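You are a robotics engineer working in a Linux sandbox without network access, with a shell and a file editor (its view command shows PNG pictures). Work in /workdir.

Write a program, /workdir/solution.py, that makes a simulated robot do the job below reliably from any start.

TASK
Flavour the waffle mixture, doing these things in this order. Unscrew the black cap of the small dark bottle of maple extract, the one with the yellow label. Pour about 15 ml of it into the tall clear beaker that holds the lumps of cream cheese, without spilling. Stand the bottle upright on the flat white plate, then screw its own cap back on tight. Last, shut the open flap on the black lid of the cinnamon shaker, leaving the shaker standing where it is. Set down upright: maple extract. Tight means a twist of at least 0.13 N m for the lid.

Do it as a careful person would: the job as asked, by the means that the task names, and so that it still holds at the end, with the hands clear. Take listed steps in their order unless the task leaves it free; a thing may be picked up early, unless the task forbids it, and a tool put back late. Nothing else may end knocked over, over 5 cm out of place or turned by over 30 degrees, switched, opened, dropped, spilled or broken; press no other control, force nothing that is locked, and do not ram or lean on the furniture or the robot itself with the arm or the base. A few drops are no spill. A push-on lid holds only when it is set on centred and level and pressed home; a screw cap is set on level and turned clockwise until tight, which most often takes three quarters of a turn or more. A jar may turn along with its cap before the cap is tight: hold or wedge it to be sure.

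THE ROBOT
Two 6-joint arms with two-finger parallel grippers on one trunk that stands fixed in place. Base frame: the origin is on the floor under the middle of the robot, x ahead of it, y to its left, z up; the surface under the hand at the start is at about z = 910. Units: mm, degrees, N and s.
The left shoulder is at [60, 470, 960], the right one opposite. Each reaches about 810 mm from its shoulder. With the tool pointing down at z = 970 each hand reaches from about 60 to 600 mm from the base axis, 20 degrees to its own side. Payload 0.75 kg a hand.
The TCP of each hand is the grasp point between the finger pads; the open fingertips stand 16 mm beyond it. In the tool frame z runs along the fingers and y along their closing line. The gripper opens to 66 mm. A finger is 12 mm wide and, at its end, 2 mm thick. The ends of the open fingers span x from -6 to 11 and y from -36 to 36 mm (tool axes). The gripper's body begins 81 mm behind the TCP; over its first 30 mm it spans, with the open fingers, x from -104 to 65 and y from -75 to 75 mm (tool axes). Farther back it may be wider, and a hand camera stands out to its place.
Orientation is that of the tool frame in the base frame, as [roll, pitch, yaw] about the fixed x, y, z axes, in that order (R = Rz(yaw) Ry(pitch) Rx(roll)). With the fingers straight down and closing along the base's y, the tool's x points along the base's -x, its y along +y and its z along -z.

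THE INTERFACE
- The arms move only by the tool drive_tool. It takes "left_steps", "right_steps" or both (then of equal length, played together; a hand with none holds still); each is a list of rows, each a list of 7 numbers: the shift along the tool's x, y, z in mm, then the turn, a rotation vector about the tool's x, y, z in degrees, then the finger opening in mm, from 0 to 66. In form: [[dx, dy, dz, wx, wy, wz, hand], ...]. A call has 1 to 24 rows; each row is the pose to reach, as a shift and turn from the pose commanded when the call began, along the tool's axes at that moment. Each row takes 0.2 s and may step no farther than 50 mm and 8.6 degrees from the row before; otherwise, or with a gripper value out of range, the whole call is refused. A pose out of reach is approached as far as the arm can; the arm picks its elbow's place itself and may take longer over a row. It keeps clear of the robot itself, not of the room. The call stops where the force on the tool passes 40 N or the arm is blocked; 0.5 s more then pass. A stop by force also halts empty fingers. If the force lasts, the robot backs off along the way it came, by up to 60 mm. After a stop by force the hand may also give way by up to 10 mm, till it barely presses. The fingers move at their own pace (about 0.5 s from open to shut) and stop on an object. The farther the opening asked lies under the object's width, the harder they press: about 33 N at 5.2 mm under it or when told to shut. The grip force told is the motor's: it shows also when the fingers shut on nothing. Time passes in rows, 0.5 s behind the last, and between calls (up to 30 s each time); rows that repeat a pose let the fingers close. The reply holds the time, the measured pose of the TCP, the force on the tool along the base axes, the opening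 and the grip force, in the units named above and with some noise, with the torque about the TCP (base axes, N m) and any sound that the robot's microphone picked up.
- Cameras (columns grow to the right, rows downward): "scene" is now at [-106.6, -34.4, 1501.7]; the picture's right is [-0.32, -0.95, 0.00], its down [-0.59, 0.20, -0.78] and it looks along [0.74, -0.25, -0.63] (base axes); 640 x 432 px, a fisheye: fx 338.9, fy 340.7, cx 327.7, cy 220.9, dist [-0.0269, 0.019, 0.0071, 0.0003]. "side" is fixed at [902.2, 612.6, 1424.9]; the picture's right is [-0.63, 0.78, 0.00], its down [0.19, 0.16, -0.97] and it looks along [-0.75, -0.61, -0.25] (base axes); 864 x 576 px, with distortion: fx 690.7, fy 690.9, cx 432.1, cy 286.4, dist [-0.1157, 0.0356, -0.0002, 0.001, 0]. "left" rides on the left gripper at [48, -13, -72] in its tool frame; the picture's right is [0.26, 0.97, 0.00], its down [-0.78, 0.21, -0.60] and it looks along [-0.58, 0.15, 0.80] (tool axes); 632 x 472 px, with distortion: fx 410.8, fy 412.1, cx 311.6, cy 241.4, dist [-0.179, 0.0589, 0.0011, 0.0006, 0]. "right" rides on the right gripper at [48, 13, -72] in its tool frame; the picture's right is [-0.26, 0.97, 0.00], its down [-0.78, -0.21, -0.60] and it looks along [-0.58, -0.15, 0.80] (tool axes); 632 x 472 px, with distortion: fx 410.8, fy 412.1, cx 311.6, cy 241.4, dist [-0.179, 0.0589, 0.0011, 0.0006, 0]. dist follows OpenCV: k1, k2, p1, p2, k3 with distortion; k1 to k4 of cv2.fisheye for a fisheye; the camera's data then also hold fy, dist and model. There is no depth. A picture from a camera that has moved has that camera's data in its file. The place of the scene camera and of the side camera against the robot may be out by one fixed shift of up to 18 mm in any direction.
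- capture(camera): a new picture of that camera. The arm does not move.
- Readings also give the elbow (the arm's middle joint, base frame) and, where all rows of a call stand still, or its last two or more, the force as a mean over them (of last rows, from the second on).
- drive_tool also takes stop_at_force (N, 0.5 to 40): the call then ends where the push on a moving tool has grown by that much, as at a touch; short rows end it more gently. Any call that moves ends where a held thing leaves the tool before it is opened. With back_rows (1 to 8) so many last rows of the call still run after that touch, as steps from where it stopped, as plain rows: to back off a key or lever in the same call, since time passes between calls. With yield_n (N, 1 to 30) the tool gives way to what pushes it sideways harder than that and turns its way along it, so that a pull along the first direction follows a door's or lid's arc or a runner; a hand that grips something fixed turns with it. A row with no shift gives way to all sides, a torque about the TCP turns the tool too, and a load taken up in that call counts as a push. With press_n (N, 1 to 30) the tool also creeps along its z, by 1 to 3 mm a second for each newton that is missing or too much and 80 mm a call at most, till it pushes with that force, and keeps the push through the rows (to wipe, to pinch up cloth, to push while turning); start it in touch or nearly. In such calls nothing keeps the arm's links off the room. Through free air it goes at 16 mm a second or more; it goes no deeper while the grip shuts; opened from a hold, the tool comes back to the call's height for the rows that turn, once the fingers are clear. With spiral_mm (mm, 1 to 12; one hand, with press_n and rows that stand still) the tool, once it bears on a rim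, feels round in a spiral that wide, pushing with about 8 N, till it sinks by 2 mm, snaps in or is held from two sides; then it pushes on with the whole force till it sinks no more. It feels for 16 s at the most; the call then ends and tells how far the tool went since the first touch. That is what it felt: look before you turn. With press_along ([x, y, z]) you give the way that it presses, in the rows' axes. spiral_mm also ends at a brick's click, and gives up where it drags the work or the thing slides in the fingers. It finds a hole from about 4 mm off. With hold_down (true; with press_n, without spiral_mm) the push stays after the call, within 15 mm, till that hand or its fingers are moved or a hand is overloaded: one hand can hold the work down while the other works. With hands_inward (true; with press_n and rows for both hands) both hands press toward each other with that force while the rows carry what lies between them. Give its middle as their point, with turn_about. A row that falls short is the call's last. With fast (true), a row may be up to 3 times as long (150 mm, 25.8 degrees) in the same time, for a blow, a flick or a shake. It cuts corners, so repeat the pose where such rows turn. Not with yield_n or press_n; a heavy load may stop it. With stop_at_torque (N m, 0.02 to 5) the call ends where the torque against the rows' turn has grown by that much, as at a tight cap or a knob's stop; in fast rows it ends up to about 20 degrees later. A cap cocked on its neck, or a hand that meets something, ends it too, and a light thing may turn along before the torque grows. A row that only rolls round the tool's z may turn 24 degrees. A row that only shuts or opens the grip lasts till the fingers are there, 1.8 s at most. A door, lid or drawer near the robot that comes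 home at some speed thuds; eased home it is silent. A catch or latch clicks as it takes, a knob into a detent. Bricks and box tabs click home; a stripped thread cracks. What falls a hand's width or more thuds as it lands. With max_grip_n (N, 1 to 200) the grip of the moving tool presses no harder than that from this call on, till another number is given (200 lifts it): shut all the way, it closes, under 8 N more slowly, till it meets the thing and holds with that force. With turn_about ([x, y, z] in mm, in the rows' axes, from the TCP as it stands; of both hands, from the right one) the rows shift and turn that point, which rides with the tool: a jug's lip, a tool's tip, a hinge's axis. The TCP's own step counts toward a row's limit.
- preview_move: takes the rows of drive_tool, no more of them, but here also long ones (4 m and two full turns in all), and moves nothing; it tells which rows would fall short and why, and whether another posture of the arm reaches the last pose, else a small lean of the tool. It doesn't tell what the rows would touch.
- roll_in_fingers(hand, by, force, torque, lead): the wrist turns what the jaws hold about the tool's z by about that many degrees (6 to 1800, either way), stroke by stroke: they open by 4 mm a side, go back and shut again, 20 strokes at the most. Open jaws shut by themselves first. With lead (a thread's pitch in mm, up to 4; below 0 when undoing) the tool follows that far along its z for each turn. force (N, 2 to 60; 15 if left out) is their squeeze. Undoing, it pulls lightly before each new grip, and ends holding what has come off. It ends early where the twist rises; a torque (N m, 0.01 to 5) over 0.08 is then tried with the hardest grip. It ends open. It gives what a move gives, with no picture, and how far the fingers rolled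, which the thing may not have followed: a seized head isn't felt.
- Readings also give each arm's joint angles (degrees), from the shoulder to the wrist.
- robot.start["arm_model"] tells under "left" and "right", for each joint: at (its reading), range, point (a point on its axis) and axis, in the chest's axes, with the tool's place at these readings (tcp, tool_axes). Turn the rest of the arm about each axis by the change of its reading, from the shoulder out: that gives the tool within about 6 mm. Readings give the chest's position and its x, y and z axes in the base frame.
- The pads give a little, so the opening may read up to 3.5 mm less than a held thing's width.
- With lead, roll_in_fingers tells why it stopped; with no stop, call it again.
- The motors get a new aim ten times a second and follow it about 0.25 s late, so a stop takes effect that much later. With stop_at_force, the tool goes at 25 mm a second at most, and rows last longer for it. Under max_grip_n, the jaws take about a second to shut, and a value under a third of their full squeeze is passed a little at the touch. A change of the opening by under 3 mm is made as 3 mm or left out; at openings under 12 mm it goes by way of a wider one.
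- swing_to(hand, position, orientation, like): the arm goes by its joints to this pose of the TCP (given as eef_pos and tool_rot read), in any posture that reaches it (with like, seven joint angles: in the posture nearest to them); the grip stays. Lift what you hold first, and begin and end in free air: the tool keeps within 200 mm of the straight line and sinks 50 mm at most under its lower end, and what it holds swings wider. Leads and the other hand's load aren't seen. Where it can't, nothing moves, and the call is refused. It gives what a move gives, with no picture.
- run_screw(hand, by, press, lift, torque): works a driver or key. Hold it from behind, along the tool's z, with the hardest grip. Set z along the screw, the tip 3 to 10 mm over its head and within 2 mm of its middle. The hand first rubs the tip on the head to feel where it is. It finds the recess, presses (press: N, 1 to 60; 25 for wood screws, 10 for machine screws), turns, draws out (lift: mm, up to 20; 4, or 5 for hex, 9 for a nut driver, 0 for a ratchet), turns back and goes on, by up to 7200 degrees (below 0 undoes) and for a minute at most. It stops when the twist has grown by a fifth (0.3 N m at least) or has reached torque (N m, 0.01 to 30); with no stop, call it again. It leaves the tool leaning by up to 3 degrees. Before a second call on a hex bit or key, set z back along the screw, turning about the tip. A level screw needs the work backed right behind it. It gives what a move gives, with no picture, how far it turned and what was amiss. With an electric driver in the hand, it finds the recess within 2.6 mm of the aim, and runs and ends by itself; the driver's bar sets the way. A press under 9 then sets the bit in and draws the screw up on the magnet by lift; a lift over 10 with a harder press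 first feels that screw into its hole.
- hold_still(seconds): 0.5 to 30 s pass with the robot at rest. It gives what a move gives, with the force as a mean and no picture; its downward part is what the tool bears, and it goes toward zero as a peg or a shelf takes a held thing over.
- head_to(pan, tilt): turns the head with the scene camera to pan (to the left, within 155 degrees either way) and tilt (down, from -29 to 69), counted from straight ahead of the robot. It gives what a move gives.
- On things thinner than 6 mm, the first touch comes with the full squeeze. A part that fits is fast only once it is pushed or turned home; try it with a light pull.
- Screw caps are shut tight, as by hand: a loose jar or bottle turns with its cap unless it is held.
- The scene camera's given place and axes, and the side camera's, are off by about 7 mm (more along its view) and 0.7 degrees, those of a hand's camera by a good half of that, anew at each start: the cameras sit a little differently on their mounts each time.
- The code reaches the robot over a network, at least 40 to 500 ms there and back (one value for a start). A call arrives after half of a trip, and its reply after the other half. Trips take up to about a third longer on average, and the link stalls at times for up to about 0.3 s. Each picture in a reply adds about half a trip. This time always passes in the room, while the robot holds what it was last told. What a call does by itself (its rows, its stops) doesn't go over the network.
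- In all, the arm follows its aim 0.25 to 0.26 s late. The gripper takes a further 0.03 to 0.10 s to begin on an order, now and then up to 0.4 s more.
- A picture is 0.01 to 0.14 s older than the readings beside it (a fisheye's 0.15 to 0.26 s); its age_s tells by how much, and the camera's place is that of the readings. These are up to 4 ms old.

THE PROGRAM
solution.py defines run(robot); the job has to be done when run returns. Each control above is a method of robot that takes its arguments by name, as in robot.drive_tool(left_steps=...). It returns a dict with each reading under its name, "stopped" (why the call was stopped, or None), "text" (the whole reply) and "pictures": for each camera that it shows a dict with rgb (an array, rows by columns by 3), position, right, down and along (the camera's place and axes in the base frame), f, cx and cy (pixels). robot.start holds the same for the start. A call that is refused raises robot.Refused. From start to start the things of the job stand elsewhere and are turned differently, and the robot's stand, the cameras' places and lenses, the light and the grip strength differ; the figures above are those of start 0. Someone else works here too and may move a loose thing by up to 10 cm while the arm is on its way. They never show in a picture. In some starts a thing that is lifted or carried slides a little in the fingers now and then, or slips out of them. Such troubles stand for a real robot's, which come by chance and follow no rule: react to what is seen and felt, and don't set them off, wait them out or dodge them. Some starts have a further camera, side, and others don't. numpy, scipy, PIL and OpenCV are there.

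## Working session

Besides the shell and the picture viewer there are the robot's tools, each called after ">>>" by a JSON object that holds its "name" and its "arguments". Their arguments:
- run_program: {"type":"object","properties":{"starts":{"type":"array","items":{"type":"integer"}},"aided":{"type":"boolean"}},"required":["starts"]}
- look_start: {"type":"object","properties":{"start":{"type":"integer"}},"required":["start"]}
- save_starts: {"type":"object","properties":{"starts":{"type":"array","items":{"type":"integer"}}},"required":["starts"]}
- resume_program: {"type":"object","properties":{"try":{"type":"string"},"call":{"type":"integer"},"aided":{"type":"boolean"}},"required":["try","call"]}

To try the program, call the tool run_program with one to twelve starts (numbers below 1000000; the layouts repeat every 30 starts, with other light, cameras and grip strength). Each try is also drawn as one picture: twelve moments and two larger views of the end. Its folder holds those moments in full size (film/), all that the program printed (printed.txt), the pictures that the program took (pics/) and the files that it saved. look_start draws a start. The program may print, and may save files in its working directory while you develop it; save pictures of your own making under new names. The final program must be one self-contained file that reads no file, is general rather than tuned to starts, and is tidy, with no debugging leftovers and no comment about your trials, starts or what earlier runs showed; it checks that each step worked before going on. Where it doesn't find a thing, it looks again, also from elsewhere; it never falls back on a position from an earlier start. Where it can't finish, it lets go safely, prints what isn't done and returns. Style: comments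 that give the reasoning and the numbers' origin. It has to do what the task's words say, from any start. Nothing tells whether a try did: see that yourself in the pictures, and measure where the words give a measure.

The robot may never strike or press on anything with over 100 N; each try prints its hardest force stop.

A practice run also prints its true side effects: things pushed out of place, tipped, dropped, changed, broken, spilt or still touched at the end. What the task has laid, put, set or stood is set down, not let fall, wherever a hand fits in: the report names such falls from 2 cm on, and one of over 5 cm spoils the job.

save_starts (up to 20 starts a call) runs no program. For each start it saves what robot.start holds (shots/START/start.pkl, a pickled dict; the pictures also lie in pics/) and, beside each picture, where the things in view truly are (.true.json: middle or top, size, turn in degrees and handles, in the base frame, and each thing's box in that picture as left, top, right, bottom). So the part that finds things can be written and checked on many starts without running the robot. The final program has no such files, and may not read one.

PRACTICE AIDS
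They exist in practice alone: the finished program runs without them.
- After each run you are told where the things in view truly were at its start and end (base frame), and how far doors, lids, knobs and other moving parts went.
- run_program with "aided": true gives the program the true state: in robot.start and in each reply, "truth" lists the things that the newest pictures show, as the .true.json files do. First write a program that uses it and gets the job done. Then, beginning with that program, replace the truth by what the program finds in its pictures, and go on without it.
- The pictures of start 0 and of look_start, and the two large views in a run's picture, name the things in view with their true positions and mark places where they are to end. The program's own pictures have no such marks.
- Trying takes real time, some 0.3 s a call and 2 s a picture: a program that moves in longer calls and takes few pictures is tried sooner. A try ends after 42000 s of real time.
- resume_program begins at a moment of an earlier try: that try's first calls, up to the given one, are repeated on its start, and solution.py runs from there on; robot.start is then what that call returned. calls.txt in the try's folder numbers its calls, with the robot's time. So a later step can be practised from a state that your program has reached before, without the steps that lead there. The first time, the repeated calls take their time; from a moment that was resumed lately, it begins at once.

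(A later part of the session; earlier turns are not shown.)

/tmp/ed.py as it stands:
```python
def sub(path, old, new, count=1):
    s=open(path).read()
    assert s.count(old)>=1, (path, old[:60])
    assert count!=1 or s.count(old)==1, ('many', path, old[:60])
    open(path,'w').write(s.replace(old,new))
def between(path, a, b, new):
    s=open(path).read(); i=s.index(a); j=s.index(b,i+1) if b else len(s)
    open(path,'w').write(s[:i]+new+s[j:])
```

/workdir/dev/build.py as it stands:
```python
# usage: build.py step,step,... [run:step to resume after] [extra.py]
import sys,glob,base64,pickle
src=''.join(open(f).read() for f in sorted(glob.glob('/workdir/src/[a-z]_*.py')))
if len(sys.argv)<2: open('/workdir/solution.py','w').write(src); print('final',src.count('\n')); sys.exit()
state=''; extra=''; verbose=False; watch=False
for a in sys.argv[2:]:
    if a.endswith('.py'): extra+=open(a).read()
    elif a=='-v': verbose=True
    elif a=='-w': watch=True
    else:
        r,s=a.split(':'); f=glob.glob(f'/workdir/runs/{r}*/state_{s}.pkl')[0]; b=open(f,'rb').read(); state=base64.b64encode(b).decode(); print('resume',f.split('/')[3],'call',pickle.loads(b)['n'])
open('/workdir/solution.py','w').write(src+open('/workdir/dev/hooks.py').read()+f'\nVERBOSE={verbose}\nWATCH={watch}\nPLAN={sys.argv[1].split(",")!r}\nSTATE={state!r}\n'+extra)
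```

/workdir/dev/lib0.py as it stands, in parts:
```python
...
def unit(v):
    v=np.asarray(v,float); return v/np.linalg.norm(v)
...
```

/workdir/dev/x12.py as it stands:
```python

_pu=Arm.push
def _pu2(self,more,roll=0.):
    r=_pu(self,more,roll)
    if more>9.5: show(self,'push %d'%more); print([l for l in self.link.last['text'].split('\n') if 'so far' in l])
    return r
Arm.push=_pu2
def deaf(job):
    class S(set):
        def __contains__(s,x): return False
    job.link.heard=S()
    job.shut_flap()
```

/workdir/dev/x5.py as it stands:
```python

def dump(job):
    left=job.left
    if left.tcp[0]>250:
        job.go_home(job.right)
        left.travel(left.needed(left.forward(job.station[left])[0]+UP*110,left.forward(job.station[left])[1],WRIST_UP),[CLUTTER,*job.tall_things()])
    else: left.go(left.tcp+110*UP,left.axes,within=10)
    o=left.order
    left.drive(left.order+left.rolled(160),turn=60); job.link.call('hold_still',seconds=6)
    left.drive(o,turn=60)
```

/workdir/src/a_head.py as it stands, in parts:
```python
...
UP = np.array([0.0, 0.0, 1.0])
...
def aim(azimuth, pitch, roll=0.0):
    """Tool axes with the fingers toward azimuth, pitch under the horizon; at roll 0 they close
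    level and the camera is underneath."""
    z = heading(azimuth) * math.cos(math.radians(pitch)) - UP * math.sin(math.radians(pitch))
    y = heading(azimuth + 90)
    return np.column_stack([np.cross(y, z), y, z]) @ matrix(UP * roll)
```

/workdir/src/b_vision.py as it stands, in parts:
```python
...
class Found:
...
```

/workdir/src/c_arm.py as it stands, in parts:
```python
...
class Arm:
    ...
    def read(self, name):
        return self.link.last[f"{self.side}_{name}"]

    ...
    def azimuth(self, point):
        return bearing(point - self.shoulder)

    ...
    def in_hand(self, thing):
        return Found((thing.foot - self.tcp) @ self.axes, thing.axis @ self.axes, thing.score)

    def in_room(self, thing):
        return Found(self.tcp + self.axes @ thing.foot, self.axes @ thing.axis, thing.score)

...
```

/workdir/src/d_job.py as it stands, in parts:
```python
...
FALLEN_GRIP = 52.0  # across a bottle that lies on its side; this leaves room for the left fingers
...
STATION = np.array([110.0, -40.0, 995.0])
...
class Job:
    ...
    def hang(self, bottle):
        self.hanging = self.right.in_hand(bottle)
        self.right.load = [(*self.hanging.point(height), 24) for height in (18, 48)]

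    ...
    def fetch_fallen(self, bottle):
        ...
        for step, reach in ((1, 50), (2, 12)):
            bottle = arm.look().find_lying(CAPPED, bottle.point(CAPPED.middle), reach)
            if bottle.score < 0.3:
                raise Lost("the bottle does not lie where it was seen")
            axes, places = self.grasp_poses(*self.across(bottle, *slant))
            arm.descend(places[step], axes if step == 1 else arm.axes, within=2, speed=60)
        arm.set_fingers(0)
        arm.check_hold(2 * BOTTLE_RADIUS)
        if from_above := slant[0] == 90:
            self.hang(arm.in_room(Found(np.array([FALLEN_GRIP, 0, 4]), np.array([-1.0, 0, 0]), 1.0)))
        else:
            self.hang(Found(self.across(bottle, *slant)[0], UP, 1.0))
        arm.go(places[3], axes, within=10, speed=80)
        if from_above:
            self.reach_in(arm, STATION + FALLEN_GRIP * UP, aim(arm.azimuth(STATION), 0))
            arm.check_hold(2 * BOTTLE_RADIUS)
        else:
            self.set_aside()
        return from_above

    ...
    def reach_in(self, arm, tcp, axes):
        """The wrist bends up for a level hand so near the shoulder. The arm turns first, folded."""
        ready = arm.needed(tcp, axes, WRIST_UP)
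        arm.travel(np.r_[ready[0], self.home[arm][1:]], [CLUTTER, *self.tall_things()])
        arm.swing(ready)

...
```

```bash
cd /workdir; cut -c1-230 runs/066_start151/log.txt; cat dev/mont.py; ls runs/066_start151/pics | grep png | tr '\n' ' '
```

```text
   way (62, 60, 0, 45.0) cpu 1.6 bias [0. 0. 0.]
   find (7, 'right') CAPPED 0.81 [ 548.6 -137.8  913.6] d [13.1 -6.1  3.6] lean [ 2.2 -1.4]
   way (62, 60, 0, 45.0) cpu 1.6 bias [ 26.4 -13.8   0. ]
   find (10, 'right') CAPPED 0.83 [ 562.9 -144.4  909.8] d [ 0.2  0.8 -0.2] lean [-0.2  0.4]
   way (62, 60, 0, 45.0) cpu 1.7 bias [ 25.4 -10.8   0. ]
   find (12, 'right') CAPPED 0.77 [ 561.2 -143.   911.6] d [-0.3 -0.4  0.7] lean [ 0.  -1.1]
   find (18, 'right') CAPPED 0.62 [ 561.  -146.4  909. ] d [-0.3  1.5 -0.2] lean [-0.3 -0.8]
   find (23, 'right') CAPPED 0.61 [ 559.4 -149.1  907.4] d [ 0.   0.3 -0.4] lean [0.1 0. ]
   fingers 0 24 right [ 562.3 -152.7  954.5] q [ 24.   44.   46.6  25.9  78.8 -72. ] lead [ 0.  -3.   0.8  0.7 -0.6 -0.3] gap 38.4 F [-1.9, 0.0, -2.2] T -0.17
   find (27, 'right') LABELLED 0.77 [ 534.9 -164.5  995.2] d [ 2.7  0.5 11.1] lean [ 0.9 -0.5]
   load slid -1.2 [17.7  0.4 42.6] [-26.7  -0.9 -50.7] maple  [526.0, -153.0, 1043.0] y64.0 t1 | rel 0
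   STOP 28 stopped in row 9 (right hand): the held thing left the tool; the commanded pose is now the measured one
    > 28 heard: thud
   fingers 66 29 right [ 547.  -361.7 1066.6] q [  6.6  15.   72.   15.4  75.  -39.5] lead [ 0.  0. -0. -0.  0.  0.] gap 65.6 F [2.3, 0.2, 2.7] T 0.1
   lying (31, 'scene') 0.82 [ 509.8 -362.3  915.7] d [-37.2  -0.7 -14.3] az -139 up -8 cpu 5 maple  [493.0, -355.0, 943.0] y-106.0 t109 | lid [468.0, -384.0, 930.0] y-106.0 t109 | rel 0
   lying (33, 'right') 0.71 [ 497.4 -368.7  941.6] d [-21.1   2.2  11.6] az -132 up -18 cpu 1 maple  [493.0, -355.0, 943.0] y-106.0 t109 | lid [468.0, -384.0, 930.0] y-106.0 t109 | rel 0
   lying (38, 'right') 0.70 [ 496.9 -367.9  941.9] d [-0.5  0.8  0.3] az -132 up -18 cpu 1 maple  [493.0, -355.0, 943.0] y-106.0 t109 | lid [468.0, -384.0, 930.0] y-106.0 t109 | rel 0
   fingers 0 45 right [ 493.2 -371.6  944. ] q [ 12.8  18.7  87.    0.1  73.4 144.9] lead [-0.1  0.7  0.3 -0.   0.  -0.2] gap 37.8 F [0.9, 0.5, 5.8] T -0.01
   STOP 46 stopped in row 7 (right hand): the held thing left the tool; the commanded pose is now the measured one
   fingers 66 47 right [ 492.9 -372.  1014.1] q [ 12.7  17.   76.    0.1  87.  144.4] lead [-0.  0. -0. -0.  0. -0.] gap 66.0 F [3.1, -0.2, 2.6] T 0.0
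   lying (50, 'scene') 0.82 [ 504.6 -367.8  913.7] d [ 11.5   4.2 -16.3] az -139 up -7 cpu 4 maple  [486.0, -360.0, 941.0] y-99.0 t107 | lid [461.0, -389.0, 930.0] y-99.0 t107 | rel 0
   lying (52, 'right') 0.69 [ 490.9 -373.1  940.6] d [-20.3   1.9  10.6] az -133 up -16 cpu 2 maple  [486.0, -360.0, 941.0] y-99.0 t107 | lid [461.0, -389.0, 930.0] y-99.0 t107 | rel 0
   lying (60, 'right') 0.68 [ 489.5 -373.3  938.8] d [-1.3 -0.3 -1.8] az -132 up -16 cpu 1 maple  [486.0, -360.0, 941.0] y-99.0 t107 | lid [461.0, -389.0, 930.0] y-99.0 t107 | rel 0
   fingers 0 66 right [ 486.6 -378.5  941.6] q [ 12.3  18.5  87.9  -0.4  74.5 145.4] lead [ 0.   0.7  0.1 -0.  -0.  -0.1] gap 37.6 F [-3.1, -2.3, 4.2] T 0.01
== fetch_bottle call 70 t 113.8 real 210 maple  [103.0, -37.0, 1039.0] y-107.0 t17 | lid [103.0, -25.0, 1077.0] y-107.0 t17 | rel 0
   find (73, 'left') LABELLED 0.66 [123.2 -43.1 980.9] d [ 13.   -6.6 -11.4] lean [5.1 7. ]
   find (75, 'left') LABELLED 0.83 [122.6 -43.5 982.2] d [-0.6 -0.4  1.3] lean [4.2 9.3]
   find (77, 'left') LABELLED 0.77 [122.1 -48.4 986.7] d [-0.6 -4.9  4.5] lean [ 2.9 13.5]
   fingers 0 79 left [ 123.1  -43.7 1008.5] q [ 82.5  21.6 126.7  -1.3 -71.9   5.2] lead [-0.  -0.3 -0.8 -0.1 -0.1 -0.2] gap 36.9 F [-1.4, 11.3, 2.7] T -0.14
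== hand_to_left call 79 t 129.7 real 34 maple  [103.0, -38.0, 1037.0] y-107.0 t17 | lid [103.0, -26.0, 1075.0] y-107.0 t17 | rel 0
   fingers 66 80 right [ 109.9  -41.  1042.4] q [ 83.3  -6.  143.1  -0.3 -46.4   0.1] lead [ 0.1 -0.2 -0.4  0.3 -0.1 -0.2] gap 65.6 F [-0.7, -3.7, 4.3] T -0.03
   fingers 66 85 right [ 118.2  -35.6 1140.1] q [ 82.6  21.9  43.8  -0.5 114.9  90.4] lead [ 0.3 -0.  -0.8 -0.2  0.3  0.2] gap 65.6 F [-1.7, -20.0, -13.7] T -0.03
   find (89, 'right') CAPPED 0.09 [121.8 -52.8 988. ] d [ 11.5 -15.3  -1.6] lean [0.6 3.6]
   find (90, 'right') CAPPED 0.08 [122.  -52.2 988.4] d [ 11.8 -14.7  -1.2] lean [0.5 3.5]
FAIL unscrew [('unscrew', 1233), ('_co2', 1803), ('centre_on', 1026), ('see_bottle', 1020)] <run_path>.Trouble: the bottle is not between the right hand's fingers
    90 left [ 122.9  -45.4 1008. ] q [ 82.6  21.8 126.4  -1.2 -71.6   5.1] lead [-0.1 -0.5 -0.4 -0.1 -0.3 -0.1] gap 36.9 F [-0.3, 2.5, 1.6] T -0.02
    90 right [ 109.5  -35.1 1085. ] q [ 83.8  17.   62.3  -0.6 101.2 164.4] lead [ 0.  -2.3 -0.1  0.  -0.1  0.6] gap 65.6 F [1.5, 6.8, -2.5] T -0.01
import sys; sys.path.insert(0,'/workdir/dev')
from tools import *
cam=sys.argv[2] if len(sys.argv)>2 else '*'
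cols=int(sys.argv[3]) if len(sys.argv)>3 else 3
sc=float(sys.argv[4]) if len(sys.argv)>4 else .7
ims=[]
for spec in sys.argv[1].split(','):
    a=spec.split('s'); run=glob.glob(f'/workdir/runs/{int(a[0]):03d}_start'+(a[1] if len(a)>1 else '*'))[0]
    fs=pics(run,cam)
    if len(sys.argv)>5: fs=eval('fs['+sys.argv[5]+']') if ':' in sys.argv[5] else [f for f in fs if int(os.path.basename(f).split('_')[0]) in eval('['+sys.argv[5]+']')]
    for f in fs:
        im=load(f)['rgb']; s=sc*632/im.shape[1]
        ims.append(label(cv2.resize(im,None,fx=s,fy=s,interpolation=cv2.INTER_AREA if s<1 else cv2.INTER_CUBIC),spec+' '+os.path.basename(f)[:-4]))
    print(run,len(fs))
montage(ims,cols,'/workdir/m1.png')
000_left.png 000_right.png 000_scene.png 000_side.png 003_scene.png 004_scene.png 007_scene.png 008_right.png 011_scene.png 012_right.png 015_right.png 022_right.png 027_right.png 032_right.png 037_scene.png 040_right.png 046_right.png 061_scene.png 064_right.png 073_right.png 090_left.png 093_left.png 095_left.png 109_right.png 110_right.png 111_scene.png 112_left.png 113_right.png 
```

View /workdir/runs/066_start151/film.png

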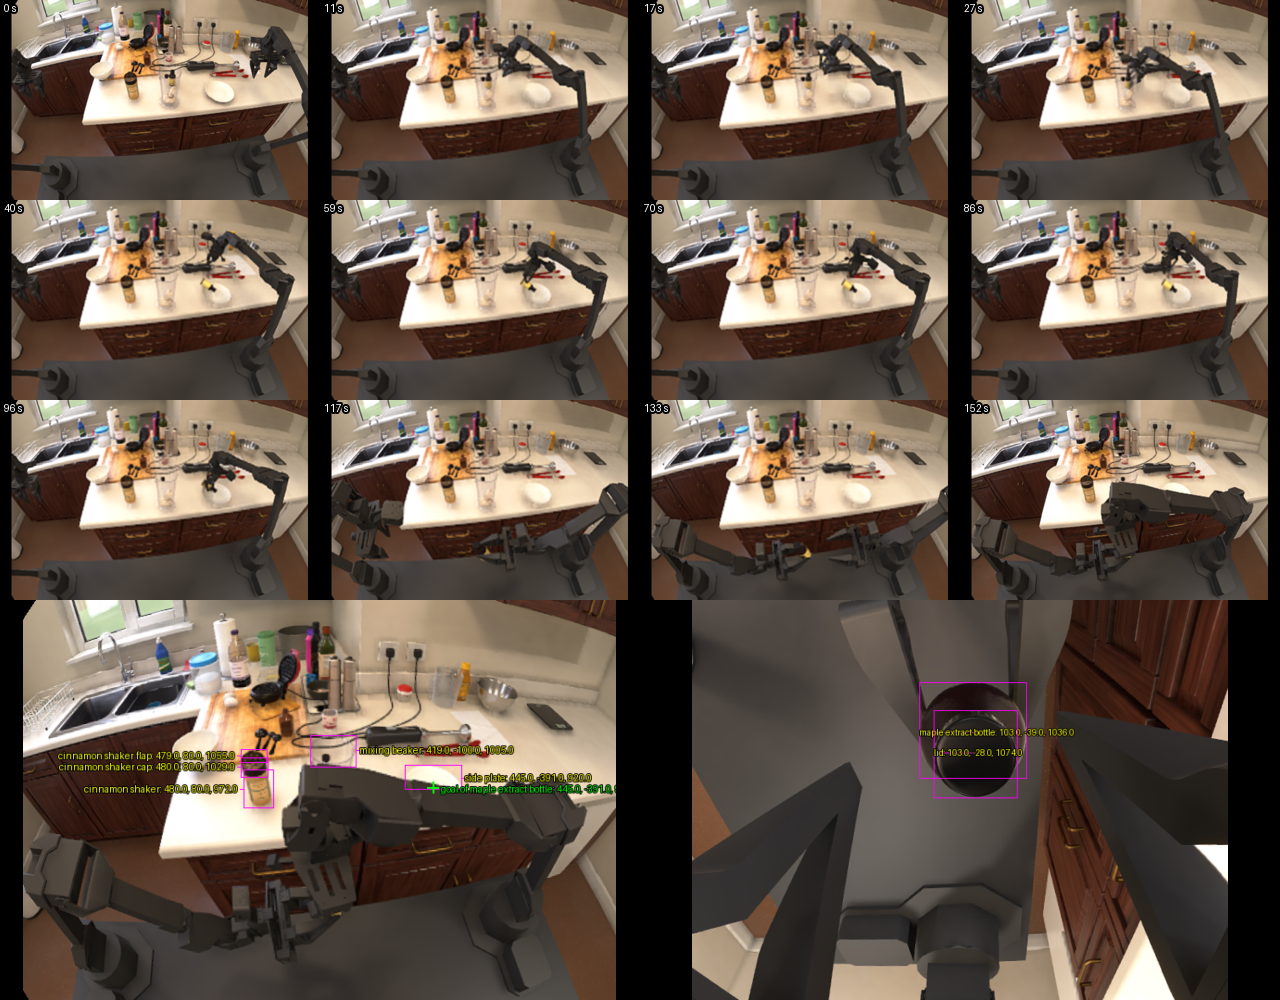

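```bash
cd /workdir; cat > /tmp/e.py <<'E'
exec(open('/tmp/ed.py').read())
sub('src/d_job.py','''        if from_above := slant[0] == 90:
            self.hang(arm.in_room(Found(np.array([FALLEN_GRIP, 0, 4]), np.array([-1.0, 0, 0]), 1.0)))
''','''        if from_above := slant[0] == 90:
            seen = arm.in_hand(bottle)  # the pads centre it; it keeps the lean of whatever it lay on
            self.hang(arm.in_room(Found(seen.foot * [1, 0, 1], unit(seen.axis * [1, 0, 1]), 1.0)))
''')
sub('src/d_job.py','''            self.reach_in(arm, STATION + FALLEN_GRIP * UP, aim(arm.azimuth(STATION), 0))
''','''            level = aim(arm.azimuth(STATION), 0)
            axes = between(level @ self.hanging.axis, UP) @ level
            self.reach_in(arm, STATION - axes @ self.hanging.foot, axes)
''')
E
python3 /tmp/e.py; grep -n -A38 "def fetch_fallen" src/d_job.py; cat dev/x7.py dev/x8.py dev/x11.py; grep -h "lying (.*'right'" runs/0[56]*/log.txt | cut -c1-170 | awk '{print}' | head -50
```

```text
321:    def fetch_fallen(self, bottle):
322-        """Taken from straight above, it is upright in a level hand and goes to the station.
323-        If it can only be taken aslant, it is laid on the bare spot. Tells which was done."""
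324-        arm = self.right
325-
326-        def dip(slant):
327-            """By how many mm one open fingertip is lower than the middle between them."""
328-            return OPEN / 2 * abs(self.grasp_poses(*self.across(bottle, *slant))[0][2, 1])
329-
330-        slants = sorted(itertools.product((75, 62, 50), range(-60, 61, 10)), key=dip)
331-        slant = next((slant for slant in [(90, 0), *slants]
332-                      if dip(slant) < 10 and self.room_for(*self.across(bottle, *slant)) > 0), None)
333-        if not slant:
334-            raise Trouble("no room or reach to take the fallen bottle")
335-        axes, places = self.grasp_poses(*self.across(bottle, *slant))
336-        self.travel(arm, places[0], axes, self.home[arm])
337-        for step, reach in ((1, 50), (2, 12)):
338-            bottle = arm.look().find_lying(CAPPED, bottle.point(CAPPED.middle), reach)
339-            if bottle.score < 0.3:
340-                raise Lost("the bottle does not lie where it was seen")
341-            axes, places = self.grasp_poses(*self.across(bottle, *slant))
342-            arm.descend(places[step], axes if step == 1 else arm.axes, within=2, speed=60)
343-        arm.set_fingers(0)
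344-        arm.check_hold(2 * BOTTLE_RADIUS)
345-        if from_above := slant[0] == 90:
346-            seen = arm.in_hand(bottle)  # the pads centre it; it keeps the lean of whatever it lay on
347-            self.hang(arm.in_room(Found(seen.foot * [1, 0, 1], unit(seen.axis * [1, 0, 1]), 1.0)))
348-        else:
349-            self.hang(Found(self.across(bottle, *slant)[0], UP, 1.0))
350-        arm.go(places[3], axes, within=10, speed=80)
351-        if from_above:
352-            level = aim(arm.azimuth(STATION), 0)
353-            axes = between(level @ self.hanging.axis, UP) @ level
354-            self.reach_in(arm, STATION - axes @ self.hanging.foot, axes)
355-            arm.check_hold(2 * BOTTLE_RADIUS)
356-        else:
357-            self.set_aside()
358-        return from_above
359-

# drops the bottle on purpose during its first carry
_tr=Job.travel
def _tr2(self,arm,tcp,axes,*a,**k):
    if arm is self.right and arm.load and 'dropped' not in DEV:
        DEV['dropped']=1; goal=arm.needed(tcp,axes); o=arm.order
        arm.drive(o+.15*(goal-o),speed=120)
        arm.opening=OPEN
        try: arm.drive(o+.45*(goal-o),speed=200)
        except Lost: pass
        self.link.call('hold_still',seconds=1); self.link.look('scene'); print('dropped',DEV['n'],arm.tcp,tru())
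        raise Lost('dropped')
    return _tr(self,arm,tcp,axes,*a,**k)
Job.travel=_tr2

_fl=View.find_lying
def _fl2(self,shape,c,reach):
    t=_time.process_time(); f=_fl(self,shape,c,reach); FINDS.append((DEV['pic'],'CAPPED',c,f.foot,f.axis,f.score))
    print('   lying',DEV['pic'],'%.2f'%f.score,f.point(47),'d',f.point(47)-c,'az %.0f up %.0f'%(bearing(f.axis),f.axis[2]*57.3),'cpu %.0f'%(_time.process_time()-t),tru()); return f
View.find_lying=_fl2

# topples the bottle on purpose at its first lift
_go=Arm.go
def _go2(self,tcp,axes,*a,**k):
    if self.side=='right' and self.load and self.opening==0 and 'dropped' not in DEV and k.get('speed')==80:
        DEV['dropped']=1; goal=self.needed(tcp,axes); o=self.order
        rnd=np.random.default_rng(int(self.tcp[0]*10))
        self.drive(o+.35*(goal-o),speed=80)
        self.drive(self.order+self.rolled(rnd.choice([-40,40])) if self.axes[2,2]>-.9 else self.order+np.array([0,0,0,0,-25,0]))
        self.opening=OPEN
        try: self.drive(self.order,rest=3)
        except Lost: pass
        self.link.call('hold_still',seconds=1); self.link.look('scene'); print('dropped',DEV['n'],self.tcp,tru())
        raise Lost('dropped')
    return _go(self,tcp,axes,*a,**k)
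Arm.go=_go2
_ff=Job.fetch_fallen
def _ff2(self,b):
    t=_time.process_time(); r=_ff(self,b); self.link.look('scene'); print('   fallen fetched',r,DEV['n'],tru()); return r
Job.fetch_fallen=_ff2
   lying (25, 'right') 0.83 [ 383.9 -151.1  927.8] d [ 2.7 -0.1 -2.2] az 1 up -0 cpu 2 maple  [392.0, -154.0, 930.0] y-87.0 t90 | lid [432.0, -152.0, 930.0] y-87.0 t90 | 
   lying (31, 'right') 0.77 [ 384.5 -150.5  929.2] d [0.7 0.5 1.4] az 1 up -0 cpu 1 maple  [392.0, -154.0, 930.0] y-87.0 t90 | lid [432.0, -152.0, 930.0] y-87.0 t90 | rel
   lying (24, 'right') 0.90 [ 407.3 -146.9  929.4] d [ 3.9 -2.5 -0.6] az 38 up 0 cpu 2 maple  [411.0, -139.0, 930.0] y121.0 t90 | lid [446.0, -118.0, 930.0] y121.0 t90 | 
   lying (29, 'right') 0.85 [ 407.1 -145.9  930. ] d [-0.2  1.   0.6] az 38 up -0 cpu 1 maple  [411.0, -139.0, 930.0] y121.0 t90 | lid [446.0, -118.0, 930.0] y121.0 t90 |
   lying (24, 'right') 0.72 [ 323.  -255.5  928.3] d [-2.3  0.3 -1.7] az -141 up 1 cpu 2 maple  [329.0, -249.0, 930.0] y131.0 t90 | lid [299.0, -276.0, 930.0] y132.0 t90 
   lying (31, 'right') 0.78 [ 324.9 -255.2  929. ] d [1.8 0.3 0.7] az -142 up 1 cpu 1 maple  [329.0, -249.0, 930.0] y131.0 t90 | lid [299.0, -276.0, 930.0] y132.0 t90 | r
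   lying (31, 'right') 0.74 [ 447.  -192.1  927.1] d [ 6.8 -9.8 -2.9] az -163 up 0 cpu 2 maple  [459.0, -184.0, 930.0] y-74.0 t90 | lid [421.0, -195.0, 930.0] y-74.0 t90 
   lying (34, 'right') 0.72 [ 445.8 -188.6  926.6] d [-1.2  3.6 -0.5] az -163 up 1 cpu 1 maple  [459.0, -184.0, 930.0] y-74.0 t90 | lid [421.0, -195.0, 930.0] y-74.0 t90 
   lying (45, 'right') 0.75 [ 440.7 -183.   927. ] d [  7.6 -10.5  -3. ] az -165 up -0 cpu 2 maple  [453.0, -174.0, 930.0] y-76.0 t90 | lid [414.0, -184.0, 930.0] y-76.0 
   lying (50, 'right') 0.72 [ 439.7 -178.9  927.5] d [-1.   4.1  0.5] az -164 up 1 cpu 1 maple  [453.0, -174.0, 930.0] y-76.0 t90 | lid [414.0, -184.0, 930.0] y-76.0 t90 
   lying (77, 'right') 0.78 [ 413.6 -547.1  930. ] d [4.7 0.3 0. ] az 169 up 3 cpu 2 maple  [434.0, -545.0, 930.0] y-102.0 t90 | lid [395.0, -536.0, 930.0] y-102.0 t90 | 
   lying (85, 'right') 0.85 [ 416.  -544.7  930.4] d [2.4 2.4 0.3] az 169 up 2 cpu 1 maple  [434.0, -545.0, 930.0] y-102.0 t90 | lid [395.0, -536.0, 930.0] y-102.0 t90 | 
   lying (29, 'right') 0.64 [ 593.5 -184.9  924.5] d [ 0.1 -0.7 -5.5] az -151 up 1 cpu 2 maple  [595.0, -173.0, 930.0] y121.0 t90 | lid [560.0, -193.0, 930.0] y121.0 t90 
   lying (41, 'right') 0.55 [ 592.  -184.1  926.7] d [-1.5  0.8  2.3] az -151 up 2 cpu 1 maple  [595.0, -173.0, 930.0] y121.0 t90 | lid [560.0, -193.0, 930.0] y121.0 t90 
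   lying (71, 'right') 0.72 [ 409.3 -587.   929.4] d [-7.1 -3.6 -0.6] az 161 up 2 cpu 2 maple  [419.0, -582.0, 930.0] y74.0 t90 | lid [380.0, -571.0, 930.0] y74.0 t90 | r
   lying (78, 'right') 0.85 [ 410.2 -587.8  928.2] d [ 1.  -0.9 -1.2] az 161 up 1 cpu 1 maple  [419.0, -582.0, 930.0] y74.0 t90 | lid [380.0, -571.0, 930.0] y74.0 t90 | r
   lying (56, 'right') 0.54 [ 372.8 -528.7  927.8] d [ 2.   1.8 -2.2] az 152 up 1 cpu 2 maple  [374.0, -527.0, 930.0] y65.0 t90 | lid [338.0, -510.0, 930.0] y65.0 t90 | r
   lying (61, 'right') 0.59 [ 371.7 -528.9  928.1] d [-1.1 -0.2  0.3] az 152 up 0 cpu 1 maple  [374.0, -527.0, 930.0] y65.0 t90 | lid [338.0, -510.0, 930.0] y65.0 t90 | r
   lying (57, 'right') 0.74 [ 317.5 -410.3  928.2] d [-4.6  2.2 -1.8] az 179 up 3 cpu 2 maple  [327.0, -397.0, 930.0] y91.0 t90 | lid [287.0, -398.0, 930.0] y91.0 t90 | r
   lying (62, 'right') 0.82 [ 320.1 -410.7  930.1] d [ 2.6 -0.4  1.9] az 179 up 1 cpu 1 maple  [327.0, -397.0, 930.0] y91.0 t90 | lid [287.0, -398.0, 930.0] y91.0 t90 | r
   lying (33, 'right') 0.71 [ 497.4 -368.7  941.6] d [-21.1   2.2  11.6] az -132 up -18 cpu 1 maple  [493.0, -355.0, 943.0] y-106.0 t109 | lid [468.0, -384.0, 930.0] y-10
   lying (38, 'right') 0.70 [ 496.9 -367.9  941.9] d [-0.5  0.8  0.3] az -132 up -18 cpu 1 maple  [493.0, -355.0, 943.0] y-106.0 t109 | lid [468.0, -384.0, 930.0] y-106.0
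   lying (52, 'right') 0.69 [ 490.9 -373.1  940.6] d [-20.3   1.9  10.6] az -133 up -16 cpu 2 maple  [486.0, -360.0, 941.0] y-99.0 t107 | lid [461.0, -389.0, 930.0] y-99.
   lying (60, 'right') 0.68 [ 489.5 -373.3  938.8] d [-1.3 -0.3 -1.8] az -132 up -16 cpu 1 maple  [486.0, -360.0, 941.0] y-99.0 t107 | lid [461.0, -389.0, 930.0] y-99.0 t
```

```bash
cd /workdir; python3 dev/build.py fetch_bottle,hand_to_left,unscrew,park_cap,pour,dump,stand_on_plate,cap_bottle,shut_flap dev/x4.py dev/x8.py dev/x12.py dev/x5.py; python3 -c "import ast;ast.parse(open('solution.py').read())"
```

```text
(no output)
```

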